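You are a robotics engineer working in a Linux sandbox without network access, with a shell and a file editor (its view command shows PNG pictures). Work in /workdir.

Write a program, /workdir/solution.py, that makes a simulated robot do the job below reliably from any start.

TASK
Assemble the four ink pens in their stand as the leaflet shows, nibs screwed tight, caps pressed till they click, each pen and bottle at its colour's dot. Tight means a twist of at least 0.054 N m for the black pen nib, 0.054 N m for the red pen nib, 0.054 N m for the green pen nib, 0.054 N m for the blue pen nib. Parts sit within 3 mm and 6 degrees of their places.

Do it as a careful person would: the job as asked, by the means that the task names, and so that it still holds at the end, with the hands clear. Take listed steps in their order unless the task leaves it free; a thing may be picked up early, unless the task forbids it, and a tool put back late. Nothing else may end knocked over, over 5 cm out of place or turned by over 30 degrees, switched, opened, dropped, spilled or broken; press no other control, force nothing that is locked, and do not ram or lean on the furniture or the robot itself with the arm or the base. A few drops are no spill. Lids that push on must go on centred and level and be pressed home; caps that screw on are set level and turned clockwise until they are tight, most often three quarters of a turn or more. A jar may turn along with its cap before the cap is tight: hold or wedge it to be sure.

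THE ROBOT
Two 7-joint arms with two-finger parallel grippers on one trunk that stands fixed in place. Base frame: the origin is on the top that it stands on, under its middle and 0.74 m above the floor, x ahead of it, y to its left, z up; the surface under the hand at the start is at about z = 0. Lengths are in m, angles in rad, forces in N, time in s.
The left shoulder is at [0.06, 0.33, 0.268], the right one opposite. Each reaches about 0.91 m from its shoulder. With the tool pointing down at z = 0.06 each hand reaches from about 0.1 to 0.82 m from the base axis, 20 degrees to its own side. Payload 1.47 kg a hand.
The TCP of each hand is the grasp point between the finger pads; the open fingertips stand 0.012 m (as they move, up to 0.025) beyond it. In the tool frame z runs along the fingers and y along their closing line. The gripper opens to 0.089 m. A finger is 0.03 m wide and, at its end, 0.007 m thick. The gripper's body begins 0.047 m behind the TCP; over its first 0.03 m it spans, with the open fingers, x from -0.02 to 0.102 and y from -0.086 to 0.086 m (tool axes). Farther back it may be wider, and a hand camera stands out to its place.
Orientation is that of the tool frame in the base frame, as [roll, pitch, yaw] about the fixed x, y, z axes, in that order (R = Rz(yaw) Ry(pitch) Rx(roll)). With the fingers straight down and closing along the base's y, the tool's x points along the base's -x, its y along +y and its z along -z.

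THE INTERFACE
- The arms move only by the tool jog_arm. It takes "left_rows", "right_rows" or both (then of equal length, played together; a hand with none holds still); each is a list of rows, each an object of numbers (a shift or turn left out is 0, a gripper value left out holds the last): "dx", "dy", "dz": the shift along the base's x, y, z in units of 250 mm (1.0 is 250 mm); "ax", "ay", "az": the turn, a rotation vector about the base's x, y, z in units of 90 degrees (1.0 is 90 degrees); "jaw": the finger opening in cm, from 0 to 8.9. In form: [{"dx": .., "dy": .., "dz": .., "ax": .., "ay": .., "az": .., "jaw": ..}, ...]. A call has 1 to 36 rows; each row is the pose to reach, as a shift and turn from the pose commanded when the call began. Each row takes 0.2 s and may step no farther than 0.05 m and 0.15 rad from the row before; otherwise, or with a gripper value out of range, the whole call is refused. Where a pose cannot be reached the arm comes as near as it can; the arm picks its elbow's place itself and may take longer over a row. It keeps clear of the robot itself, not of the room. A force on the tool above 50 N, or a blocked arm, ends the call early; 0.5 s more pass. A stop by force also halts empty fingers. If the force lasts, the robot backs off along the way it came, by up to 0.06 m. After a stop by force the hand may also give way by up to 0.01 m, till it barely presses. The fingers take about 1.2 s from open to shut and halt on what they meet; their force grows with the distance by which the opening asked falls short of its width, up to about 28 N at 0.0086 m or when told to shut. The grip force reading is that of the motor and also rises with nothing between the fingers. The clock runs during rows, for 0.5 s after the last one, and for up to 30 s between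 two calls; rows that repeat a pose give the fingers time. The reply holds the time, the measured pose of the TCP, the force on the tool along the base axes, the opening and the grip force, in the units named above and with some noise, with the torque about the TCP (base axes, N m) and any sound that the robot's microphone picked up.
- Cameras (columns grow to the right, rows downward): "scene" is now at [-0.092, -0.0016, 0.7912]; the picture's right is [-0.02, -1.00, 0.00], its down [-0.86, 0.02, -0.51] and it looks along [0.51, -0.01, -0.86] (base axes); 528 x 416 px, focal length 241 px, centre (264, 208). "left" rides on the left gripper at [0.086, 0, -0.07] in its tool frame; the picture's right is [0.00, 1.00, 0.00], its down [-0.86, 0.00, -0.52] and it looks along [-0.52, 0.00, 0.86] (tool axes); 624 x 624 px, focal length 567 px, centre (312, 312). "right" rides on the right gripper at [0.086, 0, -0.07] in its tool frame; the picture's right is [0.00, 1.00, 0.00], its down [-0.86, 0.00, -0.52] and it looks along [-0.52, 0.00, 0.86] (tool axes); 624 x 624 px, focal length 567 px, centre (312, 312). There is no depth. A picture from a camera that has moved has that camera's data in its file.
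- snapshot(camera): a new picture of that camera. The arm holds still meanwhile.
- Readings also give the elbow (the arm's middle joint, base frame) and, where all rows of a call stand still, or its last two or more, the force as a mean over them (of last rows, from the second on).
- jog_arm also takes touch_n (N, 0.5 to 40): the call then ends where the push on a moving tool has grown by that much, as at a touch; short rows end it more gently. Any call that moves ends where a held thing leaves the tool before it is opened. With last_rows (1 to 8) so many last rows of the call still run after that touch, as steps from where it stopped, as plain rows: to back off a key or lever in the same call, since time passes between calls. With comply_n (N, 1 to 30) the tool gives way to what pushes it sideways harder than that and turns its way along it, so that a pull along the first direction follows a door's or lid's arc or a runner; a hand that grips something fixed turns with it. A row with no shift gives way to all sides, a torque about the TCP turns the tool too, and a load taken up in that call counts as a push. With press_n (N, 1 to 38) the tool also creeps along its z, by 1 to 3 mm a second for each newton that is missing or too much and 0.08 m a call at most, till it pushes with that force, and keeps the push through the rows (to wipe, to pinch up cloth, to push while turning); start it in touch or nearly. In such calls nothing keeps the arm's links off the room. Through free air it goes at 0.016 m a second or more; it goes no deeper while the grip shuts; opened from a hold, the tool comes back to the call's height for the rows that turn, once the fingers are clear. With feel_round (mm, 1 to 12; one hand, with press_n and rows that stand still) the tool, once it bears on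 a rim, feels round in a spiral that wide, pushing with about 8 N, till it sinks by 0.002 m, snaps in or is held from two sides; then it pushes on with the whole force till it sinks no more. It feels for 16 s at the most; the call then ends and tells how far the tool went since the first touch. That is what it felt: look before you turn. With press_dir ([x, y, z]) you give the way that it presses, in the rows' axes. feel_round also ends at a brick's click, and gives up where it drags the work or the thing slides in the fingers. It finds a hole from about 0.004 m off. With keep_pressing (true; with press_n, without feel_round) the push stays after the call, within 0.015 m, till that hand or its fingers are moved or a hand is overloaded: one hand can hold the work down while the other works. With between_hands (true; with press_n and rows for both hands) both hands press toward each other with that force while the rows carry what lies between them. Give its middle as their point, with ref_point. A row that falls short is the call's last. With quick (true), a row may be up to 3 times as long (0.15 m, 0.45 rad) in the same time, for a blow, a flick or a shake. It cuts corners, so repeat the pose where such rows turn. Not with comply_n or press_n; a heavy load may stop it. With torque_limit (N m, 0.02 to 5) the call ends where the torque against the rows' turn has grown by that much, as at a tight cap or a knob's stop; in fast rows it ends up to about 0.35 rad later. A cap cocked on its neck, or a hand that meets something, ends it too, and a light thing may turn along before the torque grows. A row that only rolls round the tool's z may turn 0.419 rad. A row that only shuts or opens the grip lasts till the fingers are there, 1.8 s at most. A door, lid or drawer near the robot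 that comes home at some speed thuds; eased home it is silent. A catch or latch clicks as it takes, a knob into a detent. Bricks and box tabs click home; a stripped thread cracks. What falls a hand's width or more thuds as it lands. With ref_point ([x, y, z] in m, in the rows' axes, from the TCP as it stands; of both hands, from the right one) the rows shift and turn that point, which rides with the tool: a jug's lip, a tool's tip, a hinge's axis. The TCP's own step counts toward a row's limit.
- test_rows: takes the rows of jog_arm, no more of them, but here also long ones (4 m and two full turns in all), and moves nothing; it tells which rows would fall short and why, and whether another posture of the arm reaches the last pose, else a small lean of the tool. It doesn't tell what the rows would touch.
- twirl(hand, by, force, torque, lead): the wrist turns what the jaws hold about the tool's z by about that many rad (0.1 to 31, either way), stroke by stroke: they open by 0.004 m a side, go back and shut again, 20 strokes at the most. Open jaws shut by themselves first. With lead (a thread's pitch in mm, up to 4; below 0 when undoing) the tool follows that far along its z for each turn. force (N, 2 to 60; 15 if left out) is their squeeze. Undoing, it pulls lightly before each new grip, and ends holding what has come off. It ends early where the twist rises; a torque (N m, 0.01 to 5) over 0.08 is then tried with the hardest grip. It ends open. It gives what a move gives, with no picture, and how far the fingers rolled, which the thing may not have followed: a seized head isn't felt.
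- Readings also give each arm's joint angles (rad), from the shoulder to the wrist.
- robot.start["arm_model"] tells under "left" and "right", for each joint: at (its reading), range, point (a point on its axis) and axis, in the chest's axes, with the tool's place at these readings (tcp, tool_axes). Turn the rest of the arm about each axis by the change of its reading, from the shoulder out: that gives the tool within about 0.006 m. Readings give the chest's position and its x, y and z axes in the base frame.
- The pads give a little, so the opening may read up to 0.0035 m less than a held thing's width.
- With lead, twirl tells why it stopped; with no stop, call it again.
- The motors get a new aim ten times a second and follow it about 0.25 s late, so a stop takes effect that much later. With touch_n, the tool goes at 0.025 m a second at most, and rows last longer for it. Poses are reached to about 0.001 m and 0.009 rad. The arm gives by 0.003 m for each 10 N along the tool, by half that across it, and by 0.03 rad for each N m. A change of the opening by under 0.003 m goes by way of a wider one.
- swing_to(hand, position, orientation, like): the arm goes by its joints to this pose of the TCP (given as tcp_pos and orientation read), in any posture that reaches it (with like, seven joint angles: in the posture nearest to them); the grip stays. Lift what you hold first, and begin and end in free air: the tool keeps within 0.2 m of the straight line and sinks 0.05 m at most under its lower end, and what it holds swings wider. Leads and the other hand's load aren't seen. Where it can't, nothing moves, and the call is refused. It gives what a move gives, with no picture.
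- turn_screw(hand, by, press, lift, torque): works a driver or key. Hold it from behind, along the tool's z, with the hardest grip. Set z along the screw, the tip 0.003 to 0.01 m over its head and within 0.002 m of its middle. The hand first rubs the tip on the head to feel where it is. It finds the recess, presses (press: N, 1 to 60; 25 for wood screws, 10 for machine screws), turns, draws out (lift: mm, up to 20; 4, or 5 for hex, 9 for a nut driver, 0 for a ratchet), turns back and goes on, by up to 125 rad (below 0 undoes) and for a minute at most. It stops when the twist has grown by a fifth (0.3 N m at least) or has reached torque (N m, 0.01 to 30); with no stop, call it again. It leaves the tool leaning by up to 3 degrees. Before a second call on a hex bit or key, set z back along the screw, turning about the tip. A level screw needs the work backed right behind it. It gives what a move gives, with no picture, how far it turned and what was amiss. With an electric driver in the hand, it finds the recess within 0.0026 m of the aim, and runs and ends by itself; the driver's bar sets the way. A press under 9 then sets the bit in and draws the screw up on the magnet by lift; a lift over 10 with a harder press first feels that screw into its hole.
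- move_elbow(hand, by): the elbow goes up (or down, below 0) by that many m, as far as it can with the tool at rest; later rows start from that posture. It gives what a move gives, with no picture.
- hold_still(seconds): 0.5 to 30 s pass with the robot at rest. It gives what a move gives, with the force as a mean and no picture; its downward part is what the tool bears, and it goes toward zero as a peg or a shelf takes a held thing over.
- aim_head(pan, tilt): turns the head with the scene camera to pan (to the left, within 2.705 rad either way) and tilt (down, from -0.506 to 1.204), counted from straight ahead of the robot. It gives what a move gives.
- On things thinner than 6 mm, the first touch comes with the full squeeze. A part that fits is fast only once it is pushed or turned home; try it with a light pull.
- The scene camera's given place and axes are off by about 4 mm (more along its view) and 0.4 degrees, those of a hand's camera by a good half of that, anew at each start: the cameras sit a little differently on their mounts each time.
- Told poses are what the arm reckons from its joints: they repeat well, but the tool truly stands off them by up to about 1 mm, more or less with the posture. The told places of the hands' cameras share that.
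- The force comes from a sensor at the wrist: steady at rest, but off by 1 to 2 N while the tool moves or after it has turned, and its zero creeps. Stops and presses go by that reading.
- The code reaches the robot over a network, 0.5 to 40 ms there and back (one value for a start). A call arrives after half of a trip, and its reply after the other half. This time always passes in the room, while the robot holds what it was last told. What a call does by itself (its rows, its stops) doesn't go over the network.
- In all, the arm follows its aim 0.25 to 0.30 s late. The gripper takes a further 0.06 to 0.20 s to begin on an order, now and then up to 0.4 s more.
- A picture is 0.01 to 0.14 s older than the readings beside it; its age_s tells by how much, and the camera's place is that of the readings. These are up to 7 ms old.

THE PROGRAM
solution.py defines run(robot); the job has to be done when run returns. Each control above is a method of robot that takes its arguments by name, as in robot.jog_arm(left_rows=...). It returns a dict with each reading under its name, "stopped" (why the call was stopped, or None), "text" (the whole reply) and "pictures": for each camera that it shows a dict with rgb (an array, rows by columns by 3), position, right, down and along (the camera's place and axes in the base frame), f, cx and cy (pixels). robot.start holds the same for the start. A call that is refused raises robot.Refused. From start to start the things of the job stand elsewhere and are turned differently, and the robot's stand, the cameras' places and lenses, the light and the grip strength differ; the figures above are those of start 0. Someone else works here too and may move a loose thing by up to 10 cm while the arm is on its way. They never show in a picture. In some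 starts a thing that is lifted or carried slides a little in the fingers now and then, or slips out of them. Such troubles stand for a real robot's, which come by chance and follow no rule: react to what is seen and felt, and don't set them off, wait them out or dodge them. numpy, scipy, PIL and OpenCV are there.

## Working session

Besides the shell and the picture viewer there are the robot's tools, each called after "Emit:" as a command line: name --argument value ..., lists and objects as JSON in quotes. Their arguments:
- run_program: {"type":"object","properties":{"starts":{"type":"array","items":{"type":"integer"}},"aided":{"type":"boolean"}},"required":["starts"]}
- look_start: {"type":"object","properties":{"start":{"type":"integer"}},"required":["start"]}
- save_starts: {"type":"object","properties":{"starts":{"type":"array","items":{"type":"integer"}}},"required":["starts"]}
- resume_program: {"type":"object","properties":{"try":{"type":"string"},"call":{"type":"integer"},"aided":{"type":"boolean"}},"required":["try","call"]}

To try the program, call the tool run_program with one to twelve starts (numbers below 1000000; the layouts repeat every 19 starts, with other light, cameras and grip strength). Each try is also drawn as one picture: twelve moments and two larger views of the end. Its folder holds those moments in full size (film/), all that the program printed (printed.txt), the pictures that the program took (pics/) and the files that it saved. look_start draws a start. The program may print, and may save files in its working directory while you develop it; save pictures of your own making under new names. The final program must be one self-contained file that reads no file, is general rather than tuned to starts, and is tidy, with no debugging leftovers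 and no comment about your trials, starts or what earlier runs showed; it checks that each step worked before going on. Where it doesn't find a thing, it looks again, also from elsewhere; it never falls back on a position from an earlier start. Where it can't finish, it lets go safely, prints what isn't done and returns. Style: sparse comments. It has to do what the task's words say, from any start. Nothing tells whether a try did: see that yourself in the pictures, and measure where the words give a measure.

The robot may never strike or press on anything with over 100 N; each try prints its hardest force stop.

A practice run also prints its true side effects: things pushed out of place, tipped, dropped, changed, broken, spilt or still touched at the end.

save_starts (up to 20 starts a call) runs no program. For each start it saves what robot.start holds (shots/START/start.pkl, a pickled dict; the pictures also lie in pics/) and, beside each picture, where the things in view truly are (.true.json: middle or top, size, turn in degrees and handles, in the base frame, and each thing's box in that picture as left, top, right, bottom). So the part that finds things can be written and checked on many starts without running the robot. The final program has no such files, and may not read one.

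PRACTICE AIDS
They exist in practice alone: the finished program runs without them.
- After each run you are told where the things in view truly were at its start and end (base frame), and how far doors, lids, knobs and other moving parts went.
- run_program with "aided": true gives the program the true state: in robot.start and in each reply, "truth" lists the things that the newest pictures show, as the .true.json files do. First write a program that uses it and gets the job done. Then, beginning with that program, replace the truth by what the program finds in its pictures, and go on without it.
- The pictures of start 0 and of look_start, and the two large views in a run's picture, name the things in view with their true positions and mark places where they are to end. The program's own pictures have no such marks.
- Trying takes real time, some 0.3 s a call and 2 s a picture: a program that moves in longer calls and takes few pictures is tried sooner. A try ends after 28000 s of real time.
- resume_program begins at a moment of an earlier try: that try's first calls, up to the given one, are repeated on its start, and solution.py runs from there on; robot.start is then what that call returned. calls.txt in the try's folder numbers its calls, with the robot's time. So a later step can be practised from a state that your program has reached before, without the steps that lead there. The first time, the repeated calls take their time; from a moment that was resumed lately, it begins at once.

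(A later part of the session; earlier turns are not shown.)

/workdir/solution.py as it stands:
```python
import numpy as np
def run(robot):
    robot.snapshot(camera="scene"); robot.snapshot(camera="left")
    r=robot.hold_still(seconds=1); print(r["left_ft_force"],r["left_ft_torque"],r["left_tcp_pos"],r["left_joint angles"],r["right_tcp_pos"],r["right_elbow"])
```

```bash
cd /workdir && wc -l dev/src/*.py && cat dev/build.sh && cat dev/src/70_job.py
```

```text
  117 dev/src/00_head.py
  170 dev/src/10_shapes.py
  181 dev/src/20_picture.py
   85 dev/src/30_find.py
  177 dev/src/35_parts.py
  233 dev/src/40_arm.py
  180 dev/src/50_plan.py
  228 dev/src/55_scene.py
  188 dev/src/60_hands.py
  442 dev/src/70_job.py
 2001 total
#!/bin/bash
# build.sh [extra files...] : concatenates src and extras into solution.py
cd /workdir; cat dev/src/[0-9]*.py "$@" > solution.py; python3 -m py_compile solution.py && rm -rf __pycache__
# ---------------------------------------------------------------- the job

@dataclass(frozen=True)
class Seat:
    """Heights in mm where a part's foot enters, is caught, comes to rest and ends, and that the fingers stay above."""
    mouth: float
    caught: float
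    rest: float
    home: float
    ledge: float


SEATS = {"barrel": Seat(28, 21, 6, 6, 28), "cartridge": Seat(90, 76, 28, 28, 90), "nib": Seat(104, 97, 89.4, 86, 86),
         "cap": Seat(128, 114, 87.5, 86, 86), "bottle": Seat(28, 21, 6, 6, 28)}
AIMS = np.array([0, 1.8, -1.8, 3.6, -3.6]) * MM
SEAT_VIEWS = ((1.0, 0.95, 0.2), (2.4, 0.8, 0.2))
SHIFTS_IN_HAND = ([(0.0, 0, 0)] + [(0.08, across, 0) for across in (4, -4, 8, -8)]
                  + [(0.14, 0, pitch) for pitch in (0.15, -0.15, 0.35, -0.35, 0.55, -0.55, 0.75, -0.75)])
NIB_TORQUE = 0.1
NIB_LEAD = 1.1
CAP_FORCES = (12, 18, 26)
LEAST_THREAD = 3 * PI
ROUNDS, ATTEMPTS = 3, 5


class Job(Worker):
    def __init__(self, robot):
        super().__init__(robot)
        self.rolled = {}
        self.fastened = set()
        self.boldness = 0.0

    def seat_pose(self, key, height, yaw=0.0):
        stand = self.scene.stand
        return level(*stand([0, self.scene.places[key[1]], 0])[:2], height * MM, stand.yaw + yaw)

    def as_seated(self, key):
        seat = SEATS[key[0]]
        return Part(*key, self.seat_pose(key, seat.home if key in self.fastened else seat.rest))

    def in_seat(self, part):
        due = self.as_seated(part.key)
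        aside, above = norm((part.middle - due.middle)[:2]), part.middle[2] - due.middle[2]
        return aside < 4 * MM and -6 * MM < above < 2.5 * MM and part.pose.axis[2] > 0.99

    def cheapest(self, arm, options, jaw, obstacles, count=1):
        """The best of some (cost, tool pose) options that the arm can reach from above with room for the hand."""
        def beaten(cost):
            return len(rated) >= count and cost >= rated[count - 1][0]

        boxes, rated = hand_boxes(jaw), []
        options = [(cost + self.boldness * self.random.random(), tool) for cost, tool in options]
        for cost, tool in sorted(options, key=lambda option: option[0]):
            if beaten(cost):
                break
            if lowest(tool, BODY_BOXES) < 4 * MM or lowest(tool, boxes) < MM or clearance(tool, boxes, self.body) < 0.016:
                continue
            gap = clearance(tool, boxes, obstacles, 0.012)
            cost += 1.5 * ramp(gap, 0.012, 0) ** 2
            if gap < 1.4 * MM or beaten(cost):
                continue
            cost += self.effort(arm, tool, obstacles)
            if cost < np.inf and all(clearance(tool.shifted(UP * rise), boxes, obstacles, 0.002) > 1.4 * MM
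                                     for rise in (0.015, 0.03, 0.05, 0.07, 0.1)):
                rated = sorted(rated + [(cost, tool)], key=lambda option: option[0])
        return rated[:count]

    def seatings(self, arm, held):
        """The best way to hold this part in its seat, as a list of one (cost, tool pose) or none."""
        if held.endwise:
            return []
        seat, options = SEATS[held.kind], []
        for yaw in np.radians(np.arange(0, 360, 60 if held.kind == "barrel" else 15)):
            tool = self.seat_pose(held.key, seat.rest, yaw) @ held.pose.inverse()
            short = (seat.ledge + 2) * MM - lowest(tool, finger_boxes(held.shape.width))
            cost = 0.2 * abs(wrap(yaw_and_lean(tool)[0] - arm.sense * PI / 2))
            cost += 1.5 * ramp(norm((tool.p - self.other(arm).chain.shoulder)[:2]), 0.3, 0.2)
            if short < (seat.caught - seat.rest) * MM:
                options.append((cost, tool.shifted(UP * max(0, short))))
        obstacles = self.obstacles(held.key)
        beside = np.linalg.norm((obstacles - self.seat_pose(held.key, 0).p)[:, :2], axis=1) > 0.012
        return self.cheapest(arm, options, held.shape.width + JAW_MARGIN, obstacles[beside])

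    def plan_pick(self, part, styles=(seating_grasps, side_pinches, end_pinches), without=()):
        """The arm, the grasp and the opening with which to take the part, or None."""
        obstacles = self.obstacles(part.key, *(other.key for other in without))
        for style, margin in itertools.product(styles, (JAW_MARGIN, JAW_MARGIN / 2)):
            grasps, plans = list(style(part, self.scene.floor)), []
            jaw = (part.shape.length if style is end_pinches else part.shape.width) + margin
            for rank, arm in enumerate(self.nearest_arms(part.middle)):
                for cost, tool in self.cheapest(arm, grasps, jaw, obstacles, 5):
                    if not any(plan[0] < cost + rank + 0.5 for plan in plans):
                        endings = self.seatings(arm, gripped(part, tool)) if style is seating_grasps else [(0, None)]
                        plans += [(cost + rank + more, arm, tool) for more, _ in endings]
                if any(plan[0] < 1.5 for plan in plans):
                    break
            if plans:
                note(" plans", style.__name__, *[(c, a.side, yaw_and_lean(t)[0], norm(yaw_and_lean(t)[1])) for c, a, t in sorted(plans, key=lambda p: p[0])[:2]], jaw)
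                return *min(plans, key=lambda plan: plan[0])[1:], jaw
        return None

    def descend(self, arm, part, tool, jaw):
        """Looks at the part from above, and lowers the hand to it. Returns the part as it was seen."""
        rise = UP * (max(SAFE_HEIGHT, part.top + 0.015) - lowest(tool, hand_boxes(jaw)))
        self.go(arm, tool.shifted(rise), max(jaw, part.shape.width + JAW_MARGIN), then=tool)
        picture = arm.look()
        seen = self.scene.confirm(part, [picture], 3 * MM)
        if not seen and part is self.examined and not self.scene.in_full_view(part, picture):
            seen = part
        if not seen:
            raise Trouble("it is no longer where it was")
        tool = seen.pose @ part.pose.inverse() @ tool
        tool = tool.turned(turn_vector(part.pose.R @ seen.pose.R.T) * [1, 1, 0], tool(PAD_MIDDLE))
        arm.move(tool.shifted(rise - 4 * MM * UP), jaw=jaw)
        arm.move(tool, 5 * MM, touch_n=4)
        if arm.pose.p[2] > tool.p[2] + 2.5 * MM:
            raise Trouble("the hand met something on its way down")
        return seen

    def pick(self, part, arm, grasp, jaw):
        seen = self.descend(arm, part, grasp, jaw)
        arm.set_jaw(gripped(seen, arm.pose).squeeze)
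        held = gripped(seen, arm.pose, arm.opening)
        note(" shut", arm.opening * 1000, (arm.pose.inverse() @ seen.pose).p * 1000, arm.read("ft_force"))
        if abs(arm.opening - held.span) > (6 if held.endwise else 3) * MM:
            raise Trouble("the fingers did not close on it")
        arm.held = held
        del self.scene.parts[part.key]
        self.link.clicked.discard(part.key)
        self.fastened.discard(part.key)
        arm.move(arm.aim.shifted(UP * 0.03), 0.01)
        self.check_hold(arm)

    def clear_way(self, part):
        """Takes up a loose neighbour that keeps the hand from the part, unless its own turn is about to come."""
        loose = [other for other in self.scene.others(part.key) if not self.in_seat(other)]
        loose = sorted(loose, key=lambda other: norm(other.middle - part.middle))[:4]
        other = next((other for i, other in enumerate(loose) if self.plan_pick(part, without=loose[:i + 1])), None)
        plan = other and (other.kind != part.kind or self.boldness) and self.plan_pick(other)
        if not plan:
            raise Stuck("there is no room to get at it")
        self.pick(other, *plan)
        raise Trouble(f"the {other.colour} {other.kind} was in its way")

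    def fetch(self, part):
        """Takes the part up, if possible so that it can go straight into its seat."""
        plan = self.plan_pick(part)
        if plan:
            self.pick(part, *plan)
        else:
            self.clear_way(part)

    def check_hold(self, arm):
        if not arm.holds:
            raise Trouble("it slipped out of the fingers")

    def refit_held(self, arm, picture):
        """Measures how the part sits in the fingers, and tells how far its foot has moved in them."""
        def place(x, _=None):
            return arm.pose @ start.turned([0, x[3], 0], PAD_MIDDLE).shifted(x[:3] @ ways)

        self.check_hold(arm)
        held, fits = gripped(arm.held, level(0, 0, 0), arm.opening), []
        ways = np.array([np.cross([0, 1, 0], held.pose.axis), [0, 1, 0], held.pose.axis])
        for (doubt, across, pitch), slide in itertools.product(SHIFTS_IN_HAND, (0, 5, 10, 15, 20, -5)):
            doubt += 0.03 * bool(slide)
            if any(rating > 0.95 - doubt for rating, _ in fits):
                continue
            start = held.pose.shifted(np.array([across, 0, -slide]) * MM @ ways).turned([0, pitch, 0], PAD_MIDDLE)
            spread = [(1.5 if across or pitch else 0.7) * MM, 0.8 * MM, 1.5 * MM, 0.05 if pitch else 0.012]
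            x, support = fit_edges(held.shape, [picture], place, spread, (24, 10, 4, 3))
            fits.append((support - doubt, arm.pose.inverse() @ place(x)))
        rating, pose = max(fits, key=lambda fit: fit[0])
        note(" in hand", (held.placed(pose).middle - arm.held.middle) * 1000, swing(held.pose.axis, pose.axis)[1], rating, fits[0][0], len(fits))
        if rating < 0.4:
            raise Trouble("it cannot be made out in the fingers")
        arm.held = held.placed(pose)
        return norm(pose.p - held.pose.p)

    def drift(self, picture):
        """How far the stand seems shifted from this posture."""
        stand = self.scene.stand
        x, support = fit_edges(STAND, [picture], lambda x, _: stand.shifted(x), np.array([0.6, 0.6, 0.2]) * MM,
                               (5, 3), self.scene.parts.values())
        note(" drift", x * 1000, support)
        return x * [1, 1, 0] * (support > 0.5 and norm(x) < 2 * MM)

    def line_up(self, arm):
        """Brings the held part over its seat, and returns the pose that it is to have there."""
        for _ in range(3):
            ways = self.seatings(arm, arm.held)
            if not ways:
                raise Trouble("there is no room to put it in")
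            tool = ways[0][1]
            target = tool @ arm.held.pose
            self.go(arm, tool.shifted(UP * ((SEATS[arm.held.kind].mouth + 16) * MM - target.p[2])), then=tool)
            picture = arm.look()
            if self.refit_held(arm, picture) < 3 * MM:
                break
        return target.shifted(self.drift(picture))

    def insert(self, arm, aside):
        """Lowers the held part, aimed this far ahead along the camera's view, and tells whether it went in."""
        def tool_at(height):
            return target.shifted(UP * (height * MM - target.p[2])) @ arm.held.pose.inverse()

        def foot():
            return arm.pose(arm.held.pose.p)[2] / MM

        def lower(force):
            heights = np.r_[np.arange(seat.mouth + 4, seat.mouth - 5, -1.5), np.arange(seat.mouth - 6, 0, -3)]
            arm.follow([tool_at(h) for h in heights if deepest + 1 < h < foot()] + [tool_at(deepest)], touch_n=force)
            self.check_hold(arm)
            note(" lowered", foot(), deepest, arm.read("ft_force"))

        seat, target = SEATS[arm.held.kind], self.line_up(arm)
        target = target.shifted(aside * np.cross(UP, arm.pose.R[:, 1]))
        deepest = max(seat.rest, seat.ledge + 1.5 - lowest(tool_at(0), finger_boxes(arm.opening)) / MM)
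        arm.move(tool_at(seat.mouth + 7))
        self.check_hold(arm)
        lower(4)
        if deepest + 4 < foot() < seat.mouth - 1.5:
            lower(8)
        if foot() < max(seat.caught, deepest + 1.5):
            return True
        arm.move(tool_at(seat.mouth + 16), 6 * MM)
        return False

    def put_in(self, arm):
        key = arm.held.key
        if not (self.seatings(arm, arm.held) and any(self.insert(arm, aside) for aside in AIMS)):
            self.within_reach(self.set_down, arm)
            raise Trouble("it does not go in as it was held")
        self.let_go(arm, self.as_seated(key))
        self.inspect(key, [arm.look()])

    def let_go(self, arm, part):
        """Leaves the held part at this place, and lifts the hand clear of it."""
        jaw, arm.held = arm.held.span + JAW_MARGIN, None
        self.scene.put(part)
        arm.set_jaw(jaw)
        self.lift(arm, part.top + 0.02)

    def lift(self, arm, height):
        rise = height - lowest(arm.aim, hand_boxes(arm.opening, arm.held))
        if rise > 2 * MM:
            arm.move(arm.aim.shifted(UP * rise), 0.015)

    def seen_seated(self, key, pictures):
        seen = self.scene.confirm_seated(self.as_seated(key), pictures)
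        return seen if seen and self.in_seat(seen) else None

    def inspect(self, key, pictures):
        """Checks that the part is in its seat, from the side too if these pictures leave a doubt."""
        due, seen = self.as_seated(key), self.seen_seated(key, pictures)
        if not seen:
            pictures = self.look_at(due.at(due.shape.length), SEAT_VIEWS)
            seen = self.scene.confirm_seated(due, pictures, (SEATS[key[0]].mouth + 2) * MM)
        if not seen:
            raise Trouble("it is not in its seat")
        self.scene.put(seen)
        if not self.in_seat(seen):
            raise Trouble("it sits too high or askew")

    def reach_seated(self, key, height, jaw):
        """Lowers an upright hand over a seated part, until its fingertips are at this height on the part."""
        part = self.as_seated(key)
        for arm in sorted(self.arms, key=lambda arm: arm.parked):
            options = [(0.2 * abs(turned), tool_pose(part.at(height + fingertip(jaw)), arm.sense * PI / 2 + turned))
                       for turned in np.radians(np.arange(-180, 180, 15))]
            for _, tool in self.cheapest(arm, options, jaw, self.obstacles(key)):
                self.go(arm, tool.shifted(UP * (part.shape.length - height + 0.025)), part.shape.width + JAW_MARGIN)
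                seen = self.seen_seated(key, [arm.look()])
                if not seen:
                    raise Trouble("it is not in its seat")
                tool = tool.shifted((seen.at(height) - part.at(height)) * [1, 1, 0])
                arm.set_jaw(jaw)
                arm.move(tool.shifted(UP * (part.shape.length - height + 0.012)))
                arm.move(tool, 4 * MM, touch_n=4)
                if arm.pose.p[2] > tool.p[2] + 5 * MM:
                    raise Trouble("the hand met something on its way down")
                return arm
        raise Trouble("there is no room to get at it")

    def twirl(self, arm, angle):
        """Tells how far the fingers rolled, and why they stopped if they did."""
        reply = self.link.call("twirl", hand=arm.side, by=angle, lead=float(np.sign(angle) * NIB_LEAD),
                               torque=NIB_TORQUE if angle > 0 else 2 * NIB_TORQUE)
        arm.forget_aim()
        note(" twirl", angle, reply.get("fingers rolled"), reply["stopped"])
        return abs(float(reply.get("fingers rolled", 0))), reply["stopped"] or ""

    def screw(self, arm, key):
        """Turns the nib until the twist is reached. One that binds early is cocked, and is undone again."""
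        for angle in (24, 8):
            rolled, stop = self.twirl(arm, angle)
            self.rolled[key] = self.rolled.get(key, 0.0) + rolled
            if stop:
                break
        if "twist" not in stop:
            raise Trouble("it did not screw tight")
        if self.rolled[key] < LEAST_THREAD:
            self.twirl(arm, -self.rolled.pop(key) - 1)
            raise Trouble("its thread binds")
        self.fastened.add(key)

    def press(self, arm, key):
        """Presses on the cap with shut fingers, harder and harder until it has clicked."""
        for force in CAP_FORCES:
            arm.follow([arm.aim] * 3, press_n=force, press_dir=[0, 0, -1])
            note(" press", force, key in self.link.clicked, arm.pose.p * 1000)
            if key in self.link.clicked:
                self.fastened.add(key)
                return
        raise Trouble("it did not click")

    def fasten(self, key):
        """Screws on a nib or presses home a cap that rests loose on its pen."""
        part = self.as_seated(key)
        if part.kind == "nib":
            arm = self.reach_seated(key, GRIPS["nib"][0] * MM, part.shape.width + JAW_MARGIN)
            self.screw(arm, key)
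        else:
            arm = self.reach_seated(key, part.shape.length, 0)
            self.press(arm, key)
            self.lift(arm, part.top + 0.02)
        arm.set_jaw(part.shape.width + JAW_MARGIN)
        self.lift(arm, part.top + 0.02)
        self.inspect(key, [arm.look()])

    def find(self, key):
        scene, due = self.scene, self.as_seated(key)
        side = 1 if key[0] in ("barrel", "cartridge") else -1
        near = scene.lost[key].middle if key in scene.lost else scene.stand([0, 0.3 * side, 0])
        if norm((near - due.middle)[:2]) < 0.03:
            with contextlib.suppress(Trouble):
                self.inspect(key, [])
        if key not in scene.parts:
            self.search(key, near)

    def advance(self, key):
        """Does the next thing that the part needs."""
        part, carriers = self.scene.parts.get(key), [arm for arm in self.arms if arm.held]
        note("ADVANCE", key, part, len(carriers))
        if carriers and carriers[0].held.key == key:
            self.put_in(carriers[0])
        elif carriers:
            self.set_down(carriers[0])
        elif not part:
            self.find(key)
        elif not part.upright and part is not self.examined:
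            self.examine(key)
        elif not self.in_seat(part):
            self.fetch(part)
        elif key[0] in ("nib", "cap") and key not in self.fastened:
            self.fasten(key)
        else:
            self.scene.seated.add(key)

    def recover(self, key):
        """Lifts the hand clear. Unless the part is still in the fingers, it has to be found anew."""
        for arm in self.arms:
            if arm.held:
                arm.set_jaw(arm.held.squeeze)
            if arm.held and not arm.holds:
                part, arm.held = arm.held, None
                self.scene.lost[part.key] = part.placed(level(*arm.pose(part.middle)[:2], 0))
            if not arm.parked:
                if not arm.held and arm.read("finger_force") > 2:
                    arm.set_jaw(arm.opening + JAW_MARGIN)
                self.lift(arm, 0.15)
        self.scene.lose(key)

    def set_down(self, arm):
        """Puts the held part on the nearest free spot of the table: standing if it is held so and stout, else lying."""
        held, obstacles, tool = arm.held, self.obstacles(), arm.pose
        axis = (tool @ held.pose).axis
        if axis[2] < 0.98 or held.kind == "cartridge":
            ways = [tool.turned(tool.R[:, 1] * angle, tool.p) for angle in np.arange(-2, 2, 0.02)]
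            tool = min((way for way in ways if way.axis[2] < -0.45 and way.R[2, 0] > -0.6),
                       key=lambda way: abs((way @ held.pose).axis[2]) + 0.01 * way.axis[2])
        skin, axis = (tool @ held.pose)(SKINS[held.kind]), (tool @ held.pose).axis
        under = tool(held.middle) * [1, 1, 0] + UP * (min(lowest(tool, finger_boxes(arm.opening)), skin[:, 2].min()) - TIP_GAP)
        spots = TABLE_CELLS[::15, ::15].reshape(-1, 3)
        room = cKDTree(obstacles[:, :2]).query(spots[:, :2])[0] - norm(np.ptp(skin[:, :2], axis=0)) / 2
        handy = (np.linalg.norm((spots - arm.chain.shoulder)[:, :2], axis=1) > 0.29) & (spots[:, 0] > 0.08)
        options = [(3 * norm(spot - under) + 0.1 * abs(yaw) - 0.3 * (yawed(yaw) @ axis) @ heading(bearing(spot - arm.chain.shoulder)),
                    tool.shifted(spot - under).turned(UP * yaw, spot))
                   for spot in spots[(room > 0.045) & handy & self.scene.on_table(spots, -0.1)]
                   if arm in self.nearest_arms(spot) for yaw in np.arange(-4, 4) * PI / 4]
        tools = [tool for _, tool in self.cheapest(arm, options, held.span + JAW_MARGIN, obstacles, 8)]
        for tool in itertools.chain((tool for tool in tools if self.plan_pick(held.placed(tool @ held.pose), [seating_grasps])), tools):
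            self.go(arm, tool.shifted(UP * SAFE_HEIGHT), then=tool)
            arm.move(tool, 4 * MM, touch_n=4)
            note(" set down", held.placed(arm.pose @ held.pose))
            self.let_go(arm, held.placed(arm.pose @ held.pose))
            return
        raise Trouble("there is no free spot to set it down on")

    def install(self, key, round_):
        """Works on the part until it is done or has given too much trouble. Ends with empty hands."""
        self.link.subject, self.barred = key, []
        for attempt in range(ATTEMPTS + 2):
            self.boldness = 0.4 * (max(0, attempt - 1) + round_)
            try:
                while attempt < ATTEMPTS and key not in self.scene.seated:
                    self.within_reach(self.advance, key)
                for arm in self.arms:
                    if arm.held:
                        self.within_reach(self.set_down, arm)
                        self.scene.lose(key)
                return
            except Trouble as trouble:
                print(f"{key[1]} {key[0]}: {trouble}")
                note("TROUBLE", key, trouble)
                if isinstance(trouble, Stuck):
                    return
                self.recover(key)
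        raise Trouble(f"the {key[1]} {key[0]} cannot be put down")

    def step(self, kind):
        """Installs all parts of one kind; one that gives trouble is tried again after the others."""
        keys = sorted((key for key in ALL_PARTS if key[0] == kind), key=lambda key: -self.scene.places[key[1]])
        for round_, key in itertools.product(range(ROUNDS), keys):
            self.install(key, round_)
        return self.scene.seated.issuperset(keys)

    def work(self):
        try:
            self.find_bearings()
            all(self.step(kind) for kind in SEATS)
            for arm in self.arms:
                self.park(arm)
        except Trouble as trouble:
            print(trouble)
        done = self.scene.seated if self.scene else ()
        missing = [f"{colour} {kind}" for kind, colour in ALL_PARTS if (kind, colour) not in done]
        print("Not done: " + ", ".join(missing) if missing else "The pens are assembled and the bottles are in place.")


def run(robot):
    Job(robot).work()
```

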